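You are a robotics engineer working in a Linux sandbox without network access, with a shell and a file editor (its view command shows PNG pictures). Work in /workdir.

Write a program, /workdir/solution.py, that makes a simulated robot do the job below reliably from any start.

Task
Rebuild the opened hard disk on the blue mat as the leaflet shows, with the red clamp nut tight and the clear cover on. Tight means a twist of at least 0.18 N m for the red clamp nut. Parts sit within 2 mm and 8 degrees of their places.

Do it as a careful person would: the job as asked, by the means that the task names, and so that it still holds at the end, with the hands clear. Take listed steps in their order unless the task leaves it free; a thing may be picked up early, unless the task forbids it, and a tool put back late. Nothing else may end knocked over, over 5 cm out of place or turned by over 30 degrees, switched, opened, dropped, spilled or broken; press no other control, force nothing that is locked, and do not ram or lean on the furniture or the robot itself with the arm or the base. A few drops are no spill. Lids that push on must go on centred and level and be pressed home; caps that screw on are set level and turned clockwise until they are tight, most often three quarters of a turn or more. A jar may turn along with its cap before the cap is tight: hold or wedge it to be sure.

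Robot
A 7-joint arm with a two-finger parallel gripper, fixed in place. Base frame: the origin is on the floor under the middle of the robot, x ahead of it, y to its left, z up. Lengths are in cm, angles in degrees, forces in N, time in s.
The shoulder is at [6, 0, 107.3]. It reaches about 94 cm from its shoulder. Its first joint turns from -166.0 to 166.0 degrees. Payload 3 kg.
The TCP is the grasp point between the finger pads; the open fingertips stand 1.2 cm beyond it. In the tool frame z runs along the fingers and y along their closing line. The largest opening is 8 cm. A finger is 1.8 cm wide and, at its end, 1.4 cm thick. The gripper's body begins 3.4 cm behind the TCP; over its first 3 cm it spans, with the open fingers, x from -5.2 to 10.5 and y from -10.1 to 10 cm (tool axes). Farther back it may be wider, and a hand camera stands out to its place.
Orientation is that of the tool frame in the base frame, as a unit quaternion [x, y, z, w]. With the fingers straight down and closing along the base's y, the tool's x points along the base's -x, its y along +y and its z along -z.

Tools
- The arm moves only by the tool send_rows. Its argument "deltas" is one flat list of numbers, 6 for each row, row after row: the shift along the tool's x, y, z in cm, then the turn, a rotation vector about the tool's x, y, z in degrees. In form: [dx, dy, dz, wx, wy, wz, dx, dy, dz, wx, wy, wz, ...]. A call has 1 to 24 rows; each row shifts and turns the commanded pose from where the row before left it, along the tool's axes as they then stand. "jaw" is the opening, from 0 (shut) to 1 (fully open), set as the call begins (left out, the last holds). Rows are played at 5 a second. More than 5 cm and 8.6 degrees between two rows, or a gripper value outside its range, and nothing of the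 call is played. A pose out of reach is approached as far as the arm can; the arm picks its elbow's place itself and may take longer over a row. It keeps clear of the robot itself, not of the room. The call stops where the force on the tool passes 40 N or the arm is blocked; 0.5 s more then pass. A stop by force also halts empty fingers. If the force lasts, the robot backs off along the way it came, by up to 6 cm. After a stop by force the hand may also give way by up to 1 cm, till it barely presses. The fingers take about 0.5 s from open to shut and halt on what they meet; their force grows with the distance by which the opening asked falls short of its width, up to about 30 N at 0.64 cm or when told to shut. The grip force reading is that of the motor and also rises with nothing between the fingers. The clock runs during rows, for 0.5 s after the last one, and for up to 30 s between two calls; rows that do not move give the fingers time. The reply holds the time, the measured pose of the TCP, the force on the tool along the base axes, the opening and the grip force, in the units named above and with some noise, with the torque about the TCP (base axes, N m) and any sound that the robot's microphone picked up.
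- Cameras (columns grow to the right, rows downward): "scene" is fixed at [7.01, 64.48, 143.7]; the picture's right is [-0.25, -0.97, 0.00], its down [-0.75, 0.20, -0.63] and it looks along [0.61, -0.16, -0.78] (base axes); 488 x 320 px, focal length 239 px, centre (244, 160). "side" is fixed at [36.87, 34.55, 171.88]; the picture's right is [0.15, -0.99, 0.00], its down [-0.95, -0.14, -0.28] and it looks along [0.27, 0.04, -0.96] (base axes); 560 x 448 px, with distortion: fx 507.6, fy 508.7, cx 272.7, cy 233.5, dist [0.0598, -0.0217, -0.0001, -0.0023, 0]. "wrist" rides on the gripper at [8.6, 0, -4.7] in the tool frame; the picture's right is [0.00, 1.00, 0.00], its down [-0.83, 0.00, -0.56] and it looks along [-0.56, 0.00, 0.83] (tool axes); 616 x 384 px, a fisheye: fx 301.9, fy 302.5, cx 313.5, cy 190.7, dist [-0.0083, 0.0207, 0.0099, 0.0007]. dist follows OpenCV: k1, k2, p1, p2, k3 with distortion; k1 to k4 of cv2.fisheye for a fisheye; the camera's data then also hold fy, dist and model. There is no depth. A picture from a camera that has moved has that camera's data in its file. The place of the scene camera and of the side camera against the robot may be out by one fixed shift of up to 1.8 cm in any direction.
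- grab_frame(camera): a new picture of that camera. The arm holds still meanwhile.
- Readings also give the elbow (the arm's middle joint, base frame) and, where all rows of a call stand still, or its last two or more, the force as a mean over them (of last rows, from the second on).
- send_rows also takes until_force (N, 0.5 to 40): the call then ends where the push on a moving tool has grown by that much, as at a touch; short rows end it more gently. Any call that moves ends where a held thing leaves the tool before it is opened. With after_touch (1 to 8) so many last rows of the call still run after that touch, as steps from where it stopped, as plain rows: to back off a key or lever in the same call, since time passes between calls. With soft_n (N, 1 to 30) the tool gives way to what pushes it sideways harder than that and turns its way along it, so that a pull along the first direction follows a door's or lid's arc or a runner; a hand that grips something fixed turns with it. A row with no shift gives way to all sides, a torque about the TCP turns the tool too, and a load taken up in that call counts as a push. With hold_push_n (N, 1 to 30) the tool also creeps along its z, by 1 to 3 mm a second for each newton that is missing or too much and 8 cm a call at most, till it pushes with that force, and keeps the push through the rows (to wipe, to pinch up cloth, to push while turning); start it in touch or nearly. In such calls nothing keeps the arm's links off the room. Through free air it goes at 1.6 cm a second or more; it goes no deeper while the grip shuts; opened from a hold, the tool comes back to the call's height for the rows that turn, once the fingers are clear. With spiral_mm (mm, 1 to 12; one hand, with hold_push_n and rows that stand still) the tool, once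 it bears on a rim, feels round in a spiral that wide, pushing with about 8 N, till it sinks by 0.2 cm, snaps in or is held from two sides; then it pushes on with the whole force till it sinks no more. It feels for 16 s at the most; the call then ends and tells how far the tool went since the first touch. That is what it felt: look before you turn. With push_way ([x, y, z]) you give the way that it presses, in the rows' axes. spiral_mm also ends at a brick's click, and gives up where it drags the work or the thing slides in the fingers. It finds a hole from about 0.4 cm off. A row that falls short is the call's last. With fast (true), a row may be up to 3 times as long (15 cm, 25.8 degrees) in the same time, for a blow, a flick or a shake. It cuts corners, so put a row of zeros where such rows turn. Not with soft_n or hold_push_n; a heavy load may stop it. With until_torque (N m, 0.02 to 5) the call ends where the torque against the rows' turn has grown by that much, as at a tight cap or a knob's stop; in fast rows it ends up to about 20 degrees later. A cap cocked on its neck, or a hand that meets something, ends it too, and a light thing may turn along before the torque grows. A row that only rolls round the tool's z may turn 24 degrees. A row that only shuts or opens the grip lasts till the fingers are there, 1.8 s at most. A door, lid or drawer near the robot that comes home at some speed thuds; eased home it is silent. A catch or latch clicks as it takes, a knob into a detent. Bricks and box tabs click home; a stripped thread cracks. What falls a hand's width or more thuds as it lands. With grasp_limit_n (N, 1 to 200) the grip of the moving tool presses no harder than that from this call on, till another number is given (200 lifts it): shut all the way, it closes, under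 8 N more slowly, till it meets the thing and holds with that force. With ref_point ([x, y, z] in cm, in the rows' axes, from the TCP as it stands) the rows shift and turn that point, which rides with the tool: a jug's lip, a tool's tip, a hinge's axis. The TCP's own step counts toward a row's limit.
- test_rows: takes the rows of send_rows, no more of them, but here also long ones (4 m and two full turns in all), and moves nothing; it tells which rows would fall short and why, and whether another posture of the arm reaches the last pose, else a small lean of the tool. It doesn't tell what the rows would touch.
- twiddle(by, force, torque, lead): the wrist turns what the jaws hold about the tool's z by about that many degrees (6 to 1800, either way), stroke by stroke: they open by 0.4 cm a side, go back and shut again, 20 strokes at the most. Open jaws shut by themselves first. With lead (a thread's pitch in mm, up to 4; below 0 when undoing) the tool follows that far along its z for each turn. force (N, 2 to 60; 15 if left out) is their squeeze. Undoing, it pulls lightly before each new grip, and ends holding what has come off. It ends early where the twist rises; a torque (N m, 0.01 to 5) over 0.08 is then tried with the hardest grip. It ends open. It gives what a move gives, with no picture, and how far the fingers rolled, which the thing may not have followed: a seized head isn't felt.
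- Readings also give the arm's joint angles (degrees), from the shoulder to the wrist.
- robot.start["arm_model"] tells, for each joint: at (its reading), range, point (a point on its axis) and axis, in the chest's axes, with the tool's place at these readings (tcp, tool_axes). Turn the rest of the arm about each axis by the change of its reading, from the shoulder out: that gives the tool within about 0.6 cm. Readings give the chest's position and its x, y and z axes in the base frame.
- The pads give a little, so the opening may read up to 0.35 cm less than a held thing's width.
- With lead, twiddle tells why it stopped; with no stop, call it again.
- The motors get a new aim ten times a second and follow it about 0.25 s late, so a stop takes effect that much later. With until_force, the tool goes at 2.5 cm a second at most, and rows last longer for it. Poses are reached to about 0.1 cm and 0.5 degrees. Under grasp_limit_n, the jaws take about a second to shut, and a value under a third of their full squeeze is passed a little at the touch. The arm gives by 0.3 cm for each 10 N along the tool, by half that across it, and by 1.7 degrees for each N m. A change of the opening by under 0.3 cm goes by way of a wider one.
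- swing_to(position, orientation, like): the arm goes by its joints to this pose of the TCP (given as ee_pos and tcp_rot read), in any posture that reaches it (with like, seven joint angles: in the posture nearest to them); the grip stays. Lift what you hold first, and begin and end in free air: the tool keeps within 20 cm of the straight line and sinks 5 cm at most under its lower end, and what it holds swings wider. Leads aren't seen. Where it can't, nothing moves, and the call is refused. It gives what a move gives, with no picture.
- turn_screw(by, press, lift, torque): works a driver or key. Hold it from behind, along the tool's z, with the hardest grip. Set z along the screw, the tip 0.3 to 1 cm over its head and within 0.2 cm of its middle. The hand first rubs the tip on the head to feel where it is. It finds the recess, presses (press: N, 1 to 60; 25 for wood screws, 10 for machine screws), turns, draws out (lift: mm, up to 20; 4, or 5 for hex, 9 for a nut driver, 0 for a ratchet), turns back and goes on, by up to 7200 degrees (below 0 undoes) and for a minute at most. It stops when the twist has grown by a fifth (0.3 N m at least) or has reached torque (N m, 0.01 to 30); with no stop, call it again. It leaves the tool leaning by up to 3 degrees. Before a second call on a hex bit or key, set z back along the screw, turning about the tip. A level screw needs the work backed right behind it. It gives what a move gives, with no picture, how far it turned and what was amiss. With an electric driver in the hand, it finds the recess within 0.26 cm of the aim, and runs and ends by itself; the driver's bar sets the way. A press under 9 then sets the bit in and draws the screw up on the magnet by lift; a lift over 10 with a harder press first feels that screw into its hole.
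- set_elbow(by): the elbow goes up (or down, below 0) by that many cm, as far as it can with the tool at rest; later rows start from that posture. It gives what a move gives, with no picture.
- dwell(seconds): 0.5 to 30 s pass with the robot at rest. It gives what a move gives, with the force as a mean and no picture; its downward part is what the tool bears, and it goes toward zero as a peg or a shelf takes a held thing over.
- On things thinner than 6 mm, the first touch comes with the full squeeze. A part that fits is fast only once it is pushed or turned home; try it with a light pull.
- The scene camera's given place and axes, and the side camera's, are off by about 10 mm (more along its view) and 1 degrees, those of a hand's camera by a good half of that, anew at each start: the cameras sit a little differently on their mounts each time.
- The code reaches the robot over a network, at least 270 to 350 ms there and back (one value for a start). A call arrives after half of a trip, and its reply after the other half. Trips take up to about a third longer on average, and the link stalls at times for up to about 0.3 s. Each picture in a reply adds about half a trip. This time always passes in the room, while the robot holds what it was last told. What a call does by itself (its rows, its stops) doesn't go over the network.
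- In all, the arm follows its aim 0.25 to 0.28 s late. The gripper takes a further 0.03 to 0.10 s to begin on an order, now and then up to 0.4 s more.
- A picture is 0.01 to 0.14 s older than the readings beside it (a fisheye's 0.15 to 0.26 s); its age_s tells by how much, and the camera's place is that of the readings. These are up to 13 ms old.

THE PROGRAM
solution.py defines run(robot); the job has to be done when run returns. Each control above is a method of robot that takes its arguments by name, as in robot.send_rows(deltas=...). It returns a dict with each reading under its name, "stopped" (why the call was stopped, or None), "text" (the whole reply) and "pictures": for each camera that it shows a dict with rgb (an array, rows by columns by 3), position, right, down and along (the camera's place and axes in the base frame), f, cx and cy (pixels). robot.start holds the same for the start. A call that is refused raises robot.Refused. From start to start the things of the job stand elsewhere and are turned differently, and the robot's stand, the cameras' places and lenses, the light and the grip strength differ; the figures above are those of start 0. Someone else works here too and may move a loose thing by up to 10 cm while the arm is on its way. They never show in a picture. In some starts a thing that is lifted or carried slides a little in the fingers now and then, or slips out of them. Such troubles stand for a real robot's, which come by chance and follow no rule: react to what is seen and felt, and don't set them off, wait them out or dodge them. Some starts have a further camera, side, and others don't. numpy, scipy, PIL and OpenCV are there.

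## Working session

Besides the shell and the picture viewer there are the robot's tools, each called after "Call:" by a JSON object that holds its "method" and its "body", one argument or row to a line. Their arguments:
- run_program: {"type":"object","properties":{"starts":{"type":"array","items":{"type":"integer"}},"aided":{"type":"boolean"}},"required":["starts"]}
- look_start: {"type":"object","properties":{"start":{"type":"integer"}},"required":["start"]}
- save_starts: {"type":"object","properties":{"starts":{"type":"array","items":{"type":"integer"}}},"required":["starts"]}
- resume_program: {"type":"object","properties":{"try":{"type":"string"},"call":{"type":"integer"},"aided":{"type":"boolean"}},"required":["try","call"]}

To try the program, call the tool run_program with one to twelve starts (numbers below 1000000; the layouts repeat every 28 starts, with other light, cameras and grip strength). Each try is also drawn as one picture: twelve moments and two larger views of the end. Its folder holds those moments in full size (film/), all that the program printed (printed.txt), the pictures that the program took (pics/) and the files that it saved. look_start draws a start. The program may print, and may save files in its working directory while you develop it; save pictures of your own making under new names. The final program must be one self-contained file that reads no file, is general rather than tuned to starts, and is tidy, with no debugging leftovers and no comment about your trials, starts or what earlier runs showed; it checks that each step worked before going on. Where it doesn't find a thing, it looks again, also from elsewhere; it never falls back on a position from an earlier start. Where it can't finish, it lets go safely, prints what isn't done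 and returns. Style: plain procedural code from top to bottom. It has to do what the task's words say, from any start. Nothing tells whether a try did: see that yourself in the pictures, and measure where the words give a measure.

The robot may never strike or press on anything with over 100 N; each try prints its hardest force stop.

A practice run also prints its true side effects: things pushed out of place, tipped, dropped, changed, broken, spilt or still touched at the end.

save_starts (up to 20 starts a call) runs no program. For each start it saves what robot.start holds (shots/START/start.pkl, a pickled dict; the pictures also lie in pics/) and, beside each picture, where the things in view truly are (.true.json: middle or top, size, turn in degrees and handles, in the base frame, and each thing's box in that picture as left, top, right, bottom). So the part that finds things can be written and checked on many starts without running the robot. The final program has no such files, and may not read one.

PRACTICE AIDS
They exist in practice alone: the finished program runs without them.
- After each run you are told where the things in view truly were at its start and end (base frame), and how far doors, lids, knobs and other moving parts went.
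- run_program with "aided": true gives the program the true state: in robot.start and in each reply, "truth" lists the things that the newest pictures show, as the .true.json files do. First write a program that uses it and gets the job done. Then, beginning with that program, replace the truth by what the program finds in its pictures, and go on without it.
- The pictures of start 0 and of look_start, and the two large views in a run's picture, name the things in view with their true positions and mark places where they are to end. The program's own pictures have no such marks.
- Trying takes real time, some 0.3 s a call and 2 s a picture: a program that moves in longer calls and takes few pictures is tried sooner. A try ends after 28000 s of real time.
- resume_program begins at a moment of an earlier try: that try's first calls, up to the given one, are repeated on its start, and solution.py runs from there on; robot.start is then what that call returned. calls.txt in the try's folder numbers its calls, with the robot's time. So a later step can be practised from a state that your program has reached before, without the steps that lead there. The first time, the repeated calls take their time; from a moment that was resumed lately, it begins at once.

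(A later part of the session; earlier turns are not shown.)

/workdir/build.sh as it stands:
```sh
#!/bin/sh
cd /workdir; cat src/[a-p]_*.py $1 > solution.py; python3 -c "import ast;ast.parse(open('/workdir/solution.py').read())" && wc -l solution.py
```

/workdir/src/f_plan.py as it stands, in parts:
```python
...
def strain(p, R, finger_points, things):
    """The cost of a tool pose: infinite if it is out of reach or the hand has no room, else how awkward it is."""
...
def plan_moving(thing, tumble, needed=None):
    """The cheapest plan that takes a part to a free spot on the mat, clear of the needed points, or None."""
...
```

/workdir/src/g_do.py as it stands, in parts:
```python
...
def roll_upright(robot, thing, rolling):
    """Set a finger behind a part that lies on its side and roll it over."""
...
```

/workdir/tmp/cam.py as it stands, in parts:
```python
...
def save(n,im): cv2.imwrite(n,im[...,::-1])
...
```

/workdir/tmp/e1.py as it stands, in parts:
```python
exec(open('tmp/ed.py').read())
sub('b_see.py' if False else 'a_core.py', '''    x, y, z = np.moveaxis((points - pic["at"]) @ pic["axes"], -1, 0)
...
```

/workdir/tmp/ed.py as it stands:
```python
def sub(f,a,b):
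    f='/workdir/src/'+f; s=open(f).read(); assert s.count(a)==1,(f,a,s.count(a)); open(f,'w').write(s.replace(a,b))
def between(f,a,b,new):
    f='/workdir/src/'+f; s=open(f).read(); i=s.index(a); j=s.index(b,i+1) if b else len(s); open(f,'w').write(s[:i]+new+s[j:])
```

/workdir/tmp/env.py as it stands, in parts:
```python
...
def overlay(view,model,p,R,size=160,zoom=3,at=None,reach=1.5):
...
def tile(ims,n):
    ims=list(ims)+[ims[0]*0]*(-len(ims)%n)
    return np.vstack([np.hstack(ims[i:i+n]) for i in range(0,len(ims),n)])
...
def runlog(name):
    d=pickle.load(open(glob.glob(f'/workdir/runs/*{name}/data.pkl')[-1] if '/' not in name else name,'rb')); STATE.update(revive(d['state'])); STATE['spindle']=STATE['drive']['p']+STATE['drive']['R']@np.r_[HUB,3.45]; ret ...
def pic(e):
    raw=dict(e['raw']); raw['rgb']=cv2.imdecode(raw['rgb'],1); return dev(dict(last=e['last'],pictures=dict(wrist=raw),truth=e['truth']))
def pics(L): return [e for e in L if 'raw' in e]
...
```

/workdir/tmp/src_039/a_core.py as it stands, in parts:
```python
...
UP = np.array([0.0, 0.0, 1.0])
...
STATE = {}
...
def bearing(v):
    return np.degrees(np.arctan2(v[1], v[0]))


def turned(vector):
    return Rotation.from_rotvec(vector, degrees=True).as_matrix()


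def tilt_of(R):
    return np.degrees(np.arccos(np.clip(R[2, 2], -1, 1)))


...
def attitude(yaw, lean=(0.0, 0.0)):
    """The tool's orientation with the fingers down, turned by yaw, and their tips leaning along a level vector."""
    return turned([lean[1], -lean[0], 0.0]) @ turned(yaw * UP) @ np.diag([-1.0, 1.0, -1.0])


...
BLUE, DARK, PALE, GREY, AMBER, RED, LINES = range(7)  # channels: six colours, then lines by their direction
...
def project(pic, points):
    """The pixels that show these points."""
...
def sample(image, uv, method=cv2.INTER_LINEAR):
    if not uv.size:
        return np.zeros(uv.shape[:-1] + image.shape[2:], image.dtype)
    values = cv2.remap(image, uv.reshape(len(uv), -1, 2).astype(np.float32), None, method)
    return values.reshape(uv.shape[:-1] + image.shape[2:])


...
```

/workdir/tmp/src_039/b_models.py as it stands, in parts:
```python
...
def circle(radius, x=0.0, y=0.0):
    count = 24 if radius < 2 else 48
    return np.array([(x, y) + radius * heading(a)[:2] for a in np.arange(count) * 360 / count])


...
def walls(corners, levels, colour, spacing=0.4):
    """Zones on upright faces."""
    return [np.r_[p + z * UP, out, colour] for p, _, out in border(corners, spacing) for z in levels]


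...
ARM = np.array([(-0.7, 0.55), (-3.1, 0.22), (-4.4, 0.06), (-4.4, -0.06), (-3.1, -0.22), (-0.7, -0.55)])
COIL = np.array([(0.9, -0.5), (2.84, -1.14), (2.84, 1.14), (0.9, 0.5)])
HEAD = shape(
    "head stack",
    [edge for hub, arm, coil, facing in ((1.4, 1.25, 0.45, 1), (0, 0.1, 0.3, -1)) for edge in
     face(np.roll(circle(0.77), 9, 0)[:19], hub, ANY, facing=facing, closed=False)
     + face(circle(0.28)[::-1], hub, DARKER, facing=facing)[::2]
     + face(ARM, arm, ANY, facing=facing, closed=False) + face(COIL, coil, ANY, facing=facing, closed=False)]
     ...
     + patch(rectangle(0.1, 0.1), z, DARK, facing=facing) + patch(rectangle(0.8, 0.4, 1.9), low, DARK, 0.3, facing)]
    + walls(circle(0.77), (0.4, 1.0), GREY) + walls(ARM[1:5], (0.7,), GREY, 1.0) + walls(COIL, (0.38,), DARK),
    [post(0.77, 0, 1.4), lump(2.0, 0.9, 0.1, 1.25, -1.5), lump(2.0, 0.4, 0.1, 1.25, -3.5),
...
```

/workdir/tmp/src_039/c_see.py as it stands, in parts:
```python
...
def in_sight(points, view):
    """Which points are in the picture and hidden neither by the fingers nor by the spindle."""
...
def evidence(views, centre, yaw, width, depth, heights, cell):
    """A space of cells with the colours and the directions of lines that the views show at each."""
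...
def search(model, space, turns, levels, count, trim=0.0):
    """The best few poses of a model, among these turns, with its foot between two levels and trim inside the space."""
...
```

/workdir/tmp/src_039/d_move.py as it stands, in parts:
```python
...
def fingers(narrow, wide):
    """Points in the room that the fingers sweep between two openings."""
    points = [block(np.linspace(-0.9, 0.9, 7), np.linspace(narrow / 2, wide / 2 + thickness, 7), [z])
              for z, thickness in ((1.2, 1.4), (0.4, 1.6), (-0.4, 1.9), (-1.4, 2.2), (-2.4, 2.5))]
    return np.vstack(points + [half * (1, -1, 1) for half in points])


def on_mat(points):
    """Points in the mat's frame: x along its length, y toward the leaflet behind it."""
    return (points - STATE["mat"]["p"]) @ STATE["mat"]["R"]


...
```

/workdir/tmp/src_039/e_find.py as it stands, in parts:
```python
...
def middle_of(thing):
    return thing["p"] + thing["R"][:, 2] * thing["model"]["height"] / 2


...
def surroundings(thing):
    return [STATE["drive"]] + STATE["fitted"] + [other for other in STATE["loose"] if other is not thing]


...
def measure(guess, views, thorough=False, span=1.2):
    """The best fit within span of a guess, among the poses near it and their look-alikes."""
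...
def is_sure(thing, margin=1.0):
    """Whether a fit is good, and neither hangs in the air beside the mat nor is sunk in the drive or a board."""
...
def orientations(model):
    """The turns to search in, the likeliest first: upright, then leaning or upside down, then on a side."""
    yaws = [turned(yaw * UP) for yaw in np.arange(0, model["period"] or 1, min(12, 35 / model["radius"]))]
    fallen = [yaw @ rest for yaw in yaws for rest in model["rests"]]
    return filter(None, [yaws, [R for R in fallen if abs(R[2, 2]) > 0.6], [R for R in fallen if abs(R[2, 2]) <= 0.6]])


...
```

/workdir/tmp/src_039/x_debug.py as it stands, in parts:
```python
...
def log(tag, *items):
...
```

```bash
cd /workdir && cat tmp/env.py; cat > tmp/t82.py <<'E'
exec(open('/workdir/tmp/t33.py').read().split("if __name__")[0])
L=runlog('041_start377'); P=pics(L); mat=STATE['mat']
e=[e for e in L if e.get('tag')=='searched'][0]; STATE['fitted']=e['fitted']
tc=np.array([67.8,29.5,75.9])
for a,b in ((0,14),(14,20),(23,29),(29,35)):
  V=[pic(p) for p in P[a:b]]; print('views',a,b)
  space = evidence(V, mat["p"], mat["yaw"], 72, 46, mat["p"][2] + np.arange(-0.3, 4.7, 0.3), 0.2)
  for turns in orientations(HEAD):
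    G=search(HEAD, space, turns, mat["p"][2] + np.array([-0.1, 3.7]), 5); print(len(turns))
    for g in G:
        m=measure(g,V); print('  ',middle_of(g),'%.0f %.2f'%(tilt_of(g['R']),g['score']),'->',middle_of(m),'%.0f %.2f*%.2f %.0f'%(tilt_of(m['R']),m['support'],m['colour'],m['surplus']),is_sure(m),'***' if np.linalg.norm(middle_of(m)-tc)<2.5 else '')
E
python3 tmp/t82.py
```

```text
import pickle,glob,time,sys,os
for f in ('a_core','b_models','c_see'): exec(open(f'/workdir/src/{f}.py').read())
MODELS = {"orange head ramp": RAMP, "platter": PLATTER, "spacer ring": SPACER, "red clamp nut": NUT,
          "silver magnet yoke": SILVER_YOKE, "head stack": HEAD, "blue magnet yoke": BLUE_YOKE,
          "white air filter": FILTER, "clear service cover": COVER}
np.set_printoptions(precision=2,suppress=True,linewidth=200)
STATE.update({'camera error':np.zeros(6),'gain':np.ones(3,np.float32)})
def dev(r):
    l=r['last']; R=Rotation.from_quat(l['tcp_rot']).as_matrix(); raw=r['pictures']['wrist']
    v=develop(raw,np.array(l['ee_pos'])+STATE.get('bias',np.array([0,0,-0.1])),R,l['finger_gap']); v['truth']=r.get('truth'); v['last']=l
    return v
def save(n,im): cv2.imwrite(n,np.clip(im,0,255).astype(np.uint8)[...,::-1])
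def overlay(view,model,p,R,size=160,zoom=3,at=None,reach=1.5):
    c=project(view,(p if at is None else at)[None])[0]; M=np.float32([[-zoom,0,zoom*(size/2+c[0])],[0,-zoom,zoom*(size/2+c[1])]])
    im=cv2.warpAffine(255*(np.clip(view['rgb'],0,255)/255)**0.8,M,(size*zoom,size*zoom),flags=cv2.INTER_CUBIC)
    if model is None: return im
    e=visible_edges(model['edges'],p,R,view)
    if len(e):
        h,a,w,o=edge_hits(e,p,R,view,reach)
        for uv,ww,oo in zip(project(view,p+e[:,0]@R.T),w,o):
            x,y=M@np.r_[uv,1]; cv2.circle(im,(int(round(x)),int(round(y))),1,(0,255,0) if ww>0.3 and oo<0.8 else (255,0,255),-1)
    return im
def tile(ims,n):
    ims=list(ims)+[ims[0]*0]*(-len(ims)%n)
    return np.vstack([np.hstack(ims[i:i+n]) for i in range(0,len(ims),n)])
for f in sorted(glob.glob('/workdir/src/[d-p]_*.py')): exec(open(f).read())
import json
def from_png(f,gap=8):
    raw=json.load(open(f[:-4]+'.json')); raw['rgb']=cv2.imread(f)[...,::-1].copy()
    A=picture(raw)['axes']; R=A@np.array([[0,1,0],[-0.8271,0,-0.5621],[-0.5621,0,0.8271]]); p=np.array(raw['position'])-R@MOUNT
    v=develop(raw,p,R,gap); v['tool']=(p,R); return v
DATA=[59,60,62,63,65,66,69,70,77,79,81]
def load(s,run='010'):
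    d=pickle.load(open(f'/workdir/runs/{run}_start{s}/data.pkl','rb')); STATE.update({'camera error':d['error'],'bias':d['bias'],'mat':d['mat'],'drive':d['drive']}); return d
def groups(d,name):
    G={}
    for r in d['log']:
        if isinstance(r['tag'],tuple) and name in r['tag'][0]: G.setdefault(tuple(r['tag'][1]),[]).append(r)
    out=[]
    for c,rs in G.items():
        t=min([t for t in rs[-1]['truth'] if t['name']==rs[-1]['tag'][0]],key=lambda t:np.linalg.norm(np.array(t['centre'])-c))
        out.append((t,[dev(r) for r in rs]))
    return out
def true_pose(t,dz=0):
    n=t['name']; R=turned((t['yaw']+90*('yoke' in n))*UP); c=np.array(t['centre'],float); h={'orange head ramp':1.5,'platter':.13,'spacer ring':.4,'red clamp nut':.75,'silver magnet yoke':1.0,'blue magnet yoke':.55,'head stack':1.4,'white air filter':1.6,'clear service cover':4.25}[n]
    if t['tilt']>170: R=R@turned([180,0,0])
    return c+R@np.array([0.88*(n=='head stack'),0,-h/2])+[0,0,dz],R
def residuals(model,g,V):
    out=[]
    for v in V:
        E=model['edges']; tc=unit((v['at']-g['p'])@g['R']-E[:,0]); ok=((E[:,2]*tc).sum(1)>0)!=((E[:,3]*tc).sum(1)>0); ok&=sample(v['clear'],project(v,g['p']+E[:,0]@g['R'].T))>.9
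        idx=np.nonzero(ok)[0]; e=E[idx]
        if not len(e): continue
        h,a,w,o=edge_hits(e,g['p'],g['R'],v,3); P=g['p']+e[:,0]@g['R'].T; uv=project(v,P); n=unit(e[:,4]*[1,1,0])
        J=[((project(v,P+0.01*d@g['R'].T)-uv)*a).sum(1)/0.01 for d in (n,UP)]
        out.append(np.c_[idx,((h-uv)*a).sum(1),w,J[0],J[1]])
    return np.vstack(out)
def report(model,res):
    E=model['edges']; r=np.vstack(res); idx=r[:,0].astype(int)
    key=[('vert',) if e[1,2] else (round(e[0,2],2),tuple(e[5]),bool(e[3].any()),round(float((e[0,:2]@unit(e[4,:2]))*2))/2) for e in E]
    for k in dict.fromkeys(key):
        m=np.array([key[i]==k for i in idx]); q=r[m&(r[:,2]>0.3)]
        if len(q)<15: continue
        x=least_squares(lambda x:np.r_[q[:,1]-q[:,3:]@x,x*3],[0,0],loss='cauchy',f_scale=0.4); 
        print('    ',str(k).replace('np.float64',''),'n',m.sum(),'hit %.2f'%(len(q)/m.sum()),'out %.3f dz %.3f'%tuple(x.x),'mad %.2f'%np.median(np.abs(x.fun)))
def sets(n,runs=('016_start113','016_start114','017_start118','017_start93','017_start98'),tag='inspected'):
    for run in runs:
        L=runlog(run); seen=[]
        for e in L:
            if 'raw' in e: seen.append(e)
            elif e['tag']==tag and e['items'][0]['model'] is MODELS[n] and e['items'][0]['support']>0.35:
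                th=e['items'][0]; t=min([t for t in seen[-1]['truth'] if t['name']==n],key=lambda t:np.linalg.norm(t['centre']-th['p']))
                yield run[-3:],t,STATE['mat']['p'][2],th,[pic(x) for x in seen[-3 if tag=='inspected' else -2:]]
NAMES={m['name']:m for m in PARTS+[DRIVE]}
def revive(x):
    if isinstance(x,dict): return {k:(NAMES.get(v,v) if k=='model' else revive(v)) for k,v in x.items()}
    if isinstance(x,list): return [revive(v) for v in x]
    return x
def runlog(name):
    d=pickle.load(open(glob.glob(f'/workdir/runs/*{name}/data.pkl')[-1] if '/' not in name else name,'rb')); STATE.update(revive(d['state'])); STATE['spindle']=STATE['drive']['p']+STATE['drive']['R']@np.r_[HUB,3.45]; return revive(d['log'])
def pic(e):
    raw=dict(e['raw']); raw['rgb']=cv2.imdecode(raw['rgb'],1); return dev(dict(last=e['last'],pictures=dict(wrist=raw),truth=e['truth']))
def pics(L): return [e for e in L if 'raw' in e]
def events(L,tag,step=None):
    last=None
    for e in L:
        if 'raw' in e: last=e
        elif e['tag']==tag and (step is None or step in e['step']): yield e,last
def held_pose_v(v,grip):
    p,R=v['tool']; return p-R@grip['R'].T@grip['p'],R@grip['R'].T
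def crop(v,model,p,R,box=(200,230,430,384),zoom=2):
    im=cv2.resize(255*(np.clip(v['rgb'][box[1]:box[3],box[0]:box[2]],0,255)/255)**0.8,None,fx=zoom,fy=zoom,interpolation=cv2.INTER_CUBIC)
    if model is None: return im
    e=visible_edges(model['edges'],p,R,v)
    if len(e):
        h,a,w,o=edge_hits(e,p,R,v,1.5)
        for uv,ww,oo in zip(project(v,p+e[:,0]@R.T),w,o):
            x,y=(uv-box[:2]+0.5)*zoom-0.5; cv2.circle(im,(int(round(x)),int(round(y))),1,(0,255,0) if ww>0.3 and oo<0.8 else (255,0,255),-1)
    return im
views 0 14
47
   [59.74 36.3  75.88] 0 0.22 -> [59.84 36.23 76.09] 160 0.39*0.77 -11 False 
   [50.69 44.79 76.78] 0 0.19 -> [50.81 44.95 76.61] 180 0.30*0.50 -104 False 
   [64.41 38.14 76.48] 0 0.17 -> [64.35 38.   76.07] 156 0.39*0.59 -18 False 
   [53.8  48.75 75.88] 0 0.15 -> [53.81 48.73 76.02] 0 0.29*0.60 -127 False 
   [59.18 31.78 75.88] 0 0.13 -> [59.45 31.25 75.52] 0 0.32*0.64 -93 False 
658
   [59.88 36.16 76.1 ] 160 0.23 -> [59.92 36.2  76.17] 150 0.40*0.78 1 False 
   [64.13 38.14 77.3 ] 20 0.21 -> [64.29 38.1  76.43] 0 0.35*0.49 -62 False 
   [50.83 44.65 77.  ] 20 0.20 -> [51.02 44.71 76.83] 0 0.30*0.47 -111 False 
   [55.64 51.15 75.88] 180 0.19 -> [55.71 51.63 75.54] 180 0.36*0.70 -54 False 
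   [59.32 31.64 76.1 ] 160 0.16 -> [59.34 31.65 75.79] 180 0.31*0.76 -103 False 
94
   [61.58 42.67 76.15] 90 0.36 -> [62.22 41.99 75.76] 76 0.37*0.83 -30 False 
   [50.83 48.89 76.15] 90 0.34 -> [50.93 48.59 76.36] 90 0.27*0.89 -183 False 
   [27.78 45.64 78.25] 90 0.33 -> [27.62 45.43 78.86] 91 0.29*0.84 -25 False 
   [32.59 46.77 76.15] 90 0.32 -> [32.8  46.29 76.02] 102 0.33*0.90 -32 False 
   [60.45 33.33 76.15] 90 0.31 -> [61.29 34.55 76.27] 90 0.39*0.87 -4 False 
views 14 20
47
   [59.88 36.16 75.88] 0 0.19 -> [59.82 36.11 76.77] 0 0.41*0.57 5 False 
   [54.09 49.03 75.88] 0 0.18 -> [54.3  49.15 76.  ] 0 0.37*0.49 -13 False 
   [50.41 45.07 76.18] 0 0.16 -> [50.36 45.26 76.07] 180 0.38*0.53 -9 False 
   [65.12 38.   75.88] 0 0.16 -> [65.14 38.07 75.87] 10 0.44*0.60 24 False 
   [57.06 41.82 77.68] 0 0.15 -> [57.06 41.83 77.63] 180 0.37*0.42 -13 False 
658
   [59.6  36.16 77.11] 20 0.20 -> [59.56 35.98 77.04] 150 0.42*0.54 10 False 
   [52.95 47.62 78.01] 20 0.19 -> [52.58 46.55 78.93] 146 0.39*0.62 -4 False 
   [64.98 38.14 76.1 ] 20 0.18 -> [64.71 38.19 75.88] 0 0.44*0.38 22 False 
   [60.73 40.69 76.1 ] 160 0.16 -> [61.12 39.81 76.52] 0 0.45*0.56 26 False 
   [58.89 31.49 77.11] 20 0.16 -> [58.79 31.44 77.39] 35 0.31*0.38 -43 False 
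94
   [27.36 46.34 76.45] 90 0.38 -> [27.27 46.19 76.5 ] 90 0.38*0.95 -1 False 
   [61.44 34.61 76.15] 90 0.37 -> [61.53 34.39 76.27] 90 0.41*0.84 7 False 
   [50.97 45.35 77.65] 90 0.35 -> [50.87 45.32 77.5 ] 90 0.42*0.89 11 True 
   [59.04 16.08 76.45] 90 0.35 -> [59.03 15.94 75.93] 92 0.43*0.98 4 True 
   [32.59 46.77 76.15] 90 0.34 -> [32.72 46.66 75.69] 90 0.31*1.00 -23 False 
views 23 29
47
   [59.74 36.3  75.88] 0 0.20 -> [59.82 36.03 76.22] 151 0.43*0.73 16 False 
   [53.24 43.09 76.78] 0 0.16 -> [53.19 43.39 76.39] 180 0.34*0.62 -24 False 
   [58.89 30.93 75.88] 0 0.16 -> [59.41 31.13 75.53] 0 0.43*0.81 16 False 
   [54.79 47.48 77.38] 0 0.15 -> [54.91 47.1  77.  ] 180 0.40*0.53 -1 False 
   [61.02 40.69 76.48] 0 0.14 -> [61.25 39.55 76.04] 180 0.46*0.65 39 False 
658
   [59.88 36.16 76.1 ] 160 0.21 -> [59.91 35.94 76.25] 141 0.46*0.79 28 False 
   [50.55 44.93 76.4 ] 20 0.17 -> [50.64 45.06 76.26] 180 0.38*0.47 -10 False 
   [54.09 48.47 76.1 ] 20 0.17 -> [54.1  48.5  76.13] 180 0.41*0.46 6 False 
   [64.69 37.86 76.1 ] 20 0.16 -> [64.25 38.09 75.98] 0 0.41*0.44 9 False 
   [61.02 40.69 76.7 ] 20 0.16 -> [61.13 39.61 76.1 ] 180 0.41*0.64 7 False 
94
   [28.21 45.78 78.25] 90 0.40 -> [28.34 45.4  78.07] 90 0.37*0.98 -1 True 
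   [61.58 34.75 76.15] 90 0.39 -> [60.62 35.35 76.3 ] 94 0.42*0.93 12 False 
   [51.26 45.35 77.95] 90 0.38 -> [51.3  45.35 77.48] 82 0.44*0.95 19 True 
   [59.32 16.08 76.15] 90 0.36 -> [59.13 16.02 75.82] 90 0.38*0.83 -1 False 
   [32.73 46.63 76.15] 90 0.36 -> [32.74 46.72 75.86] 90 0.33*1.00 -10 False 
views 29 35
47
   [60.03 36.02 75.88] 0 0.20 -> [60.34 36.26 75.88] 0 0.45*0.64 30 False 
   [52.95 42.81 77.08] 0 0.18 -> [52.97 43.03 76.98] 0 0.37*0.57 -16 False 
   [56.49 48.04 77.68] 0 0.16 -> [56.26 48.52 77.38] 180 0.35*0.30 -25 False 
   [61.3  40.69 75.88] 0 0.16 -> [61.32 39.84 75.96] 180 0.49*0.60 53 False 
   [58.61 30.93 75.88] 0 0.13 -> [59.49 31.15 75.56] 0 0.40*0.76 -2 False 
658
   [61.16 39.13 77.06] 160 0.22 -> [61.14 39.61 75.96] 180 0.47*0.66 42 False 
   [56.35 47.9  77.6 ] 20 0.19 -> [56.44 49.04 76.39] 180 0.46*0.24 33 False 
   [52.95 42.24 77.3 ] 20 0.19 -> [52.63 42.07 77.32] 0 0.35*0.52 -29 False 
   [60.59 34.61 77.49] 20 0.18 -> [60.77 34.92 77.36] 180 0.31*0.21 -52 False 
   [59.6  63.6  78.61] 20 0.17 -> [59.95 63.36 78.4 ] 0 0.44*0.32 14 False 
94
   [50.83 45.21 76.45] 90 0.43 -> [50.62 45.27 76.28] 90 0.41*0.96 5 False 
   [59.88 36.44 76.75] 90 0.39 -> [59.86 36.11 76.99] 90 0.47*0.93 31 False 
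   [60.73 42.1  77.95] 90 0.37 -> [61.11 41.88 78.02] 90 0.41*0.63 3 False 
   [58.89 15.94 76.45] 90 0.36 -> [58.87 15.82 76.15] 90 0.38*0.81 -1 False 
   [27.07 46.63 76.15] 90 0.35 -> [26.93 46.54 75.98] 90 0.46*0.94 8 False 
```

```bash
cd /workdir && cat > tmp/t83.py <<'E'
exec(open('/workdir/tmp/t33.py').read().split("if __name__")[0])
L=runlog('041_start377'); P=pics(L); mat=STATE['mat']
th=[e for e in L if e.get('tag')=='inspected'][1]['items'][0]; print(th['p'],th['R'])
ims=[]
for k in list(range(14,20))+list(range(29,38)):
    v=pic(P[k]); 
    if not in_sight(th['p'][None],v)[0]: continue
    ims.append(overlay(v,HEAD,th['p'],th['R'],size=130))
    out=[]
    for nm,z in (('hub',walls(circle(0.77), (0.4, 1.0), GREY)),('arm',walls(ARM[1:5], (0.7,), GREY, 0.4)),('coil',walls(COIL, (0.38,), DARK))):
        z=np.array(z); z=z[z[:,3:6]@th['R'][2]>0.55]; out.append(nm+str(sample(v['colours'],project(v,th['p']+z[:,:3]@th['R'].T))[:,:4].mean(0)/255))
    print(k,*out)
save('tmp/a.png',tile(ims[:12],4))
E
python3 tmp/t83.py
```

```text
[66.76 29.83 75.93] [[-0.58  0.09  0.81]
 [ 0.8  -0.13  0.59]
 [ 0.16  0.99  0.  ]]
14 hub[0.01 0.   0.85 0.92] arm[0.21 0.69 0.02 0.27] coil[0.4  0.39 0.08 0.51]
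16 hub[0.   0.   0.93 1.  ] arm[0.21 0.42 0.41 0.63] coil[0.05 1.   0.   0.72]
17 hub[0.   0.03 0.84 1.  ] arm[0.57 0.42 0.33 0.33] coil[0.   0.43 0.04 0.63]
18 hub[0.   0.02 0.83 0.99] arm[0.02 0.67 0.17 0.73] coil[0.71 0.62 0.   0.04]
19 hub[0.   0.   0.91 1.  ] arm[0.   0.67 0.13 0.99] coil[0.79 0.3  0.   0.19]
29 hub[0.01 0.02 0.84 0.92] arm[0.55 0.82 0.   0.03] coil[0.44 0.51 0.03 0.47]
31 hub[0.   0.04 0.88 1.  ] arm[0.05 0.47 0.39 0.72] coil[0.07 1.   0.   0.7 ]
32 hub[0.   0.03 0.83 1.  ] arm[0.34 0.63 0.33 0.36] coil[0.08 0.98 0.   0.54]
33 hub[0.01 0.03 0.85 0.98] arm[0.05 0.68 0.16 0.73] coil[0.99 0.32 0.   0.  ]
34 hub[0.   0.01 0.86 0.99] arm[0.   0.68 0.05 0.97] coil[0.64 0.48 0.   0.21]
35 hub[0.   0.05 0.76 1.  ] arm[0.26 0.66 0.33 0.42] coil[0.01 1.   0.   0.89]
36 hub[0.   0.06 0.76 1.  ] arm[0.67 0.23 0.33 0.33] coil[0.   0.88 0.   1.  ]
37 hub[0.   0.23 0.62 1.  ] arm[0.44 0.56 0.33 0.34] coil[0. 1. 0. 1.]
```

View /workdir/tmp/a.png

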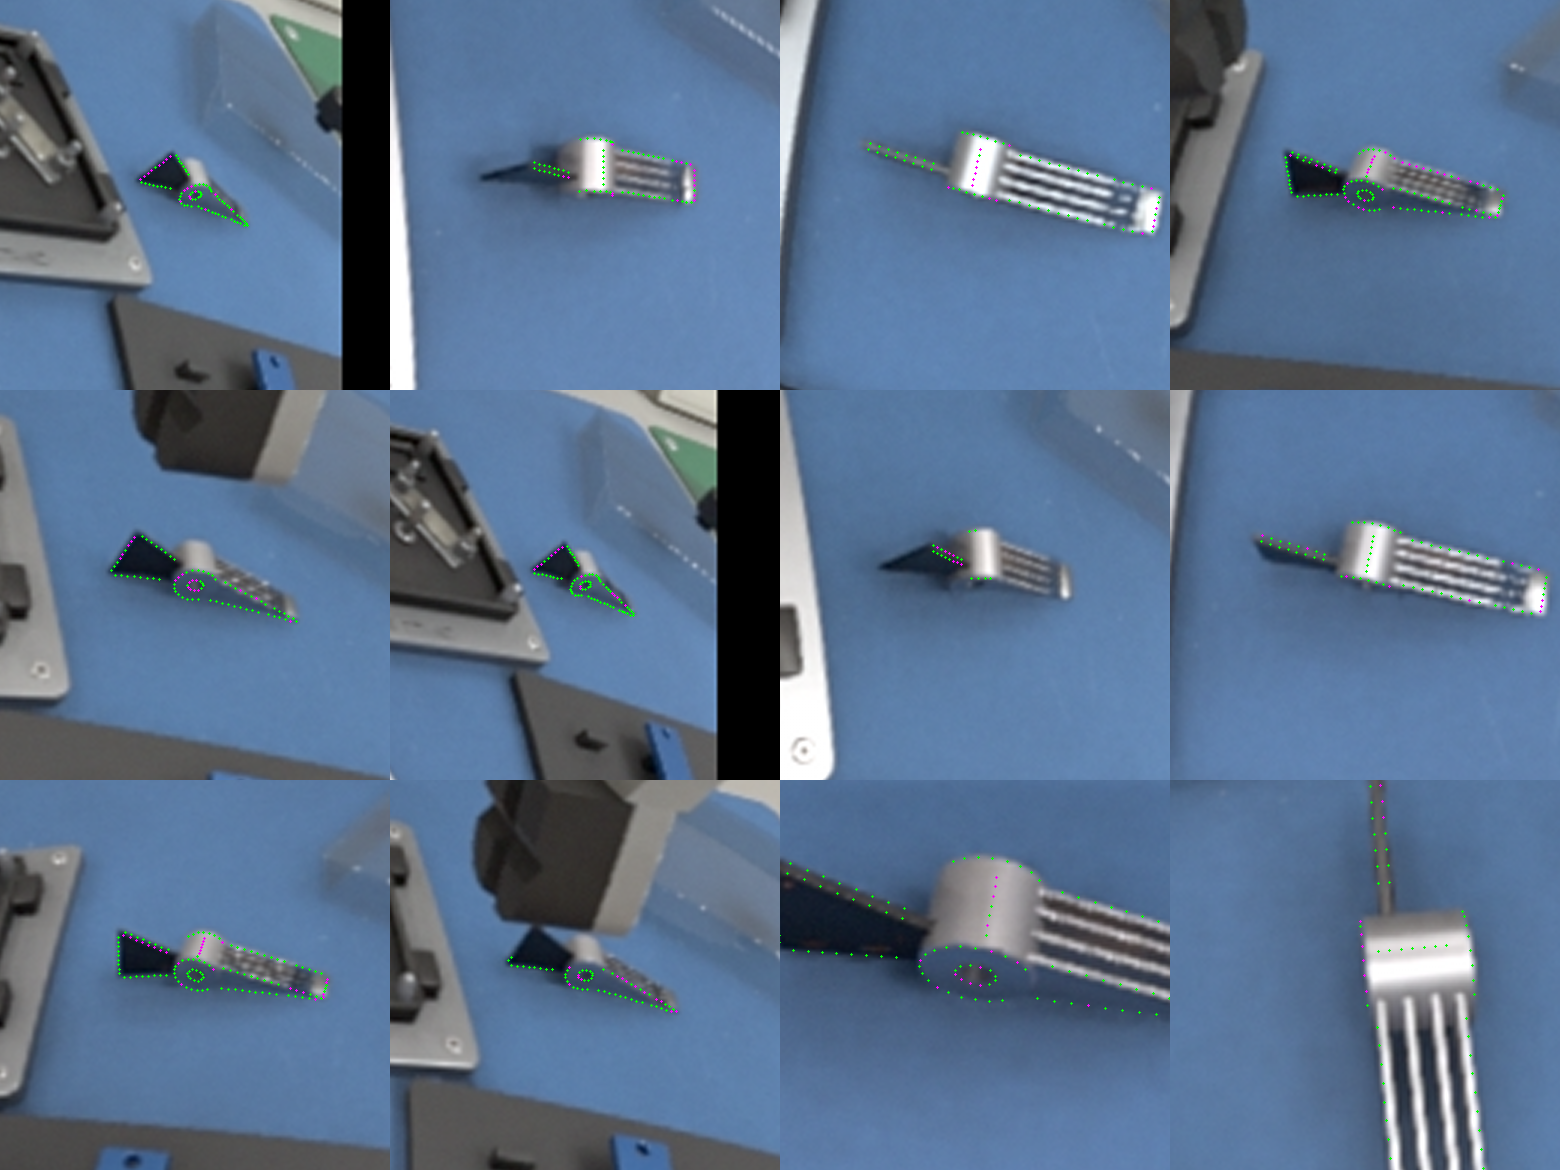

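```bash
cd /workdir && cat > tmp/t84.py <<'E'
exec(open('/workdir/tmp/t33.py').read().split("if __name__")[0])
L=runlog('041_start377'); P=pics(L); mat=STATE['mat']
e=[e for e in L if e.get('tag')=='searched'][0]; STATE['fitted']=e['fitted']
tc=np.array([67.3,30.2,75.9])
base=HEAD['zones'][HEAD['zones'][:,5]!=0]
hub=walls(circle(0.77), (0.4, 1.0), PALE); arm=walls(ARM[1:5], (0.7,), GREY, 1.0); coil=walls(COIL, (0.38,), DARK)
arm2=walls(ARM, (0.5,0.9), GREY, 1.0)
blue=[np.r_[x,-0.6*s,z,0,s,0,BLUE] for s in (1,-1) for x,z in ((1.5,1.2),(2.3,1.2),(2,-0.4),(0,-0.6),(0,2.0),(-2.5,-0.4),(-2.5,1.8))]
VAR=dict(A=hub+arm+coil,B=hub+arm2,C=hub+arm2+blue,D=hub+coil)
for a,b in ((0,14),(14,20),(23,29),(29,35)):
  V=[pic(p) for p in P[a:b]]; print('views',a,b)
  space = evidence(V, mat["p"], mat["yaw"], 72, 46, mat["p"][2] + np.arange(-0.3, 4.7, 0.3), 0.2)
  for k,z in VAR.items():
    HEAD['zones']=np.vstack([base,z]); turns=list(orientations(HEAD))[2]
    G=search(HEAD, space, turns, mat["p"][2] + np.array([-0.1, 3.7]), 5); out=[]
    for g in G:
        m=measure(g,V); out.append('%.2f>%.2f*%.2f%s%s'%(g['score'],m['support'],m['colour'],'!'*int(is_sure(m)),'***' if np.linalg.norm(middle_of(m)-tc)<1 else ''))
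    print('  ',k,*out)
E
python3 tmp/t84.py
```

```text
views 0 14
   A 0.29>0.29*0.53 0.23>0.78*0.85!*** 0.22>0.42*0.54 0.22>0.40*0.64 0.22>0.41*0.64
   B 0.40>0.33*0.98 0.39>0.42*0.66 0.38>0.41*0.80 0.36>0.38*0.63 0.35>0.37*0.82
   C 0.36>0.73*0.84!*** 0.33>0.33*0.76 0.27>0.31*0.55 0.25>0.35*0.65 0.24>0.35*0.68
   D 0.27>0.29*0.54 0.25>0.80*0.86!*** 0.24>0.39*0.43 0.21>0.24*0.63 0.21>0.38*0.73
views 14 20
   A 0.29>0.40*0.43 0.26>0.41*0.51 0.26>0.36*0.42 0.26>0.46*0.36 0.24>0.49*0.60
   B 0.41>0.43*0.99! 0.38>0.41*0.95 0.38>0.45*0.72 0.36>0.48*0.64 0.35>0.55*0.58
   C 0.34>0.43*0.86! 0.33>0.80*0.84!*** 0.30>0.45*0.63 0.27>0.47*0.60 0.25>0.40*0.54
   D 0.24>0.45*0.42 0.23>0.46*0.46 0.22>0.49*0.61 0.21>0.42*0.60 0.21>0.36*0.46
views 23 29
   A 0.31>0.34*0.68 0.27>0.39*0.46 0.27>0.41*0.34 0.25>0.46*0.37 0.24>0.49*0.54
   B 0.40>0.43*1.00! 0.38>0.35*0.81 0.37>0.48*0.47 0.36>0.53*0.62 0.33>0.36*0.39
   C 0.33>0.39*0.87 0.31>0.80*0.85!*** 0.27>0.49*0.43 0.25>0.50*0.77! 0.24>0.53*0.51
   D 0.29>0.34*0.67 0.23>0.43*0.65 0.23>0.46*0.37 0.22>0.49*0.54 0.21>0.41*0.31
views 29 35
   A 0.36>0.47*0.50 0.29>0.42*0.38 0.28>0.84*0.79!*** 0.25>0.44*0.63 0.22>0.42*0.62
   B 0.42>0.41*0.98! 0.38>0.48*0.74 0.38>0.41*0.65 0.35>0.85*0.79!*** 0.34>0.46*0.56
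   C 0.37>0.84*0.82!*** 0.32>0.41*0.84 0.30>0.29*0.55 0.30>0.50*0.65 0.29>0.45*0.76
   D 0.33>0.47*0.47 0.26>0.83*0.81!*** 0.24>0.41*0.40 0.20>0.36*0.60 0.19>0.47*0.57
```

```bash
cd /workdir && sed -i 's/^VAR=.*/blue2=[np.r_[x,-0.6*s,z,0,s,0,BLUE] for s in (1,-1) for x in (-3,-1,1,2) for z in (-0.6,2.0)]; VAR=dict(E=hub+coil+blue,F=hub+arm+coil+blue,G=hub+coil+blue2,H=hub+arm2+coil+blue2)/' tmp/t84.py && python3 tmp/t84.py
```

```text
views 0 14
   E 0.28>0.80*0.87!*** 0.13>0.33*0.48 0.12>0.36*0.52 0.12>0.41*0.52 0.12>0.36*0.28
   F 0.25>0.80*0.86!*** 0.16>0.41*0.54 0.16>0.31*0.51 0.16>0.33*0.50 0.15>0.36*0.31
   G 0.28>0.80*0.87!*** 0.15>0.38*0.30 0.15>0.36*0.53 0.14>0.40*0.55 0.14>0.33*0.49
   H 0.30>0.68*0.82!*** 0.18>0.40*0.62 0.18>0.38*0.43 0.18>0.36*0.57 0.17>0.37*0.56
views 14 20
   E 0.24>0.82*0.80!*** 0.18>0.41*0.62 0.16>0.42*0.61 0.14>0.42*0.35 0.14>0.30*0.34
   F 0.25>0.81*0.79!*** 0.23>0.41*0.63 0.20>0.42*0.63 0.18>0.30*0.35 0.18>0.39*0.34
   G 0.24>0.82*0.81!*** 0.20>0.46*0.65 0.19>0.39*0.47 0.17>0.44*0.32 0.15>0.38*0.29
   H 0.27>0.81*0.80!*** 0.25>0.46*0.71 0.24>0.39*0.70 0.20>0.44*0.41 0.19>0.38*0.39
views 23 29
   E 0.23>0.81*0.81!*** 0.20>0.42*0.62 0.16>0.37*0.51 0.15>0.49*0.39 0.14>0.40*0.57
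   F 0.23>0.78*0.75!*** 0.22>0.42*0.63 0.18>0.49*0.41 0.18>0.37*0.53 0.18>0.39*0.40
   G 0.23>0.81*0.82!*** 0.19>0.44*0.49 0.18>0.40*0.57 0.15>0.47*0.29 0.15>0.38*0.35
   H 0.26>0.80*0.77!*** 0.22>0.43*0.64 0.19>0.47*0.42 0.19>0.38*0.40 0.19>0.45*0.67
views 29 35
   E 0.30>0.83*0.84!*** 0.19>0.49*0.48 0.19>0.46*0.50 0.15>0.35*0.38 0.14>0.43*0.29
   F 0.32>0.84*0.82!*** 0.23>0.46*0.60 0.23>0.46*0.52 0.18>0.42*0.33 0.18>0.35*0.40
   G 0.31>0.82*0.83!*** 0.20>0.44*0.61 0.20>0.44*0.58 0.17>0.44*0.28 0.14>0.40*0.57
   H 0.34>0.84*0.79!*** 0.24>0.44*0.68 0.24>0.44*0.65 0.20>0.43*0.40 0.18>0.43*0.37
```

```bash
cd /workdir && python3 - <<'E'
exec(open('tmp/ed.py').read())
sub('b_models.py','''    + walls(circle(0.77), (0.4, 1.0), GREY) + walls(ARM[1:5], (0.7,), GREY, 1.0) + walls(COIL, (0.38,), DARK),''',
'''    + walls(circle(0.77), (0.4, 1.0), PALE) + walls(COIL, (0.38,), DARK)
    + [(x, -0.6 * side, z, 0, side, 0, BLUE) for x in (-3, -1, 1, 2) for z in (-0.6, 2.0) for side in (1, -1)],''')
E
cat > src/x_side.py <<'E'

STEPS = STEPS[8:9]
COUNT = dict(n=0, moved=False)
_carry = carry
def carry(robot, thing, plan):
    if thing["model"] is not HEAD or tilt_of(thing["R"]) > 10 or not plan["place"]["pose"]["depth"]:
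        return _carry(robot, thing, plan if not plan["place"]["pose"]["depth"] else plan_moving(thing, False))
    if COUNT["n"] == 3: raise RuntimeError("test over")
    side = thing["R"][:, 1] * (1, -1, 1)[COUNT["n"]]; hinge = np.cross(side, UP); touch = 1.54 * side + 0.95 * UP
    arc = [touch + 0.7 * side] + [turned(a * hinge) @ touch for a in range(0, 71, 10)]
    arc = [thing["p"] - 0.77 * side + q + 1.2 * UP - 2.15 * side for q in arc]
    cost, R = min([(max(strain(p, R, fingers(4, 4), surroundings(thing)) for p in arc), R) for R in (attitude(bearing(hinge)), attitude(bearing(-hinge)))], key=lambda o: o[0])
    if cost > 3 or on_mat(thing["p"])[2] > 0.3 or np.abs(on_mat(thing["p"]))[1] > 14:
        return _carry(robot, thing, plan_moving(thing, False))
    COUNT["n"] += 1; log("KNOCK")
    roll_upright(robot, thing, dict(arc=arc, R=R, pose=thing))
_fit_part = fit_part
def fit_part(robot, seat): return _fit_part(robot, seat) or _fit_part(robot, seat)
E
./build.sh "src/x_debug.py src/x_side.py"
```

```text
1685 solution.py
```

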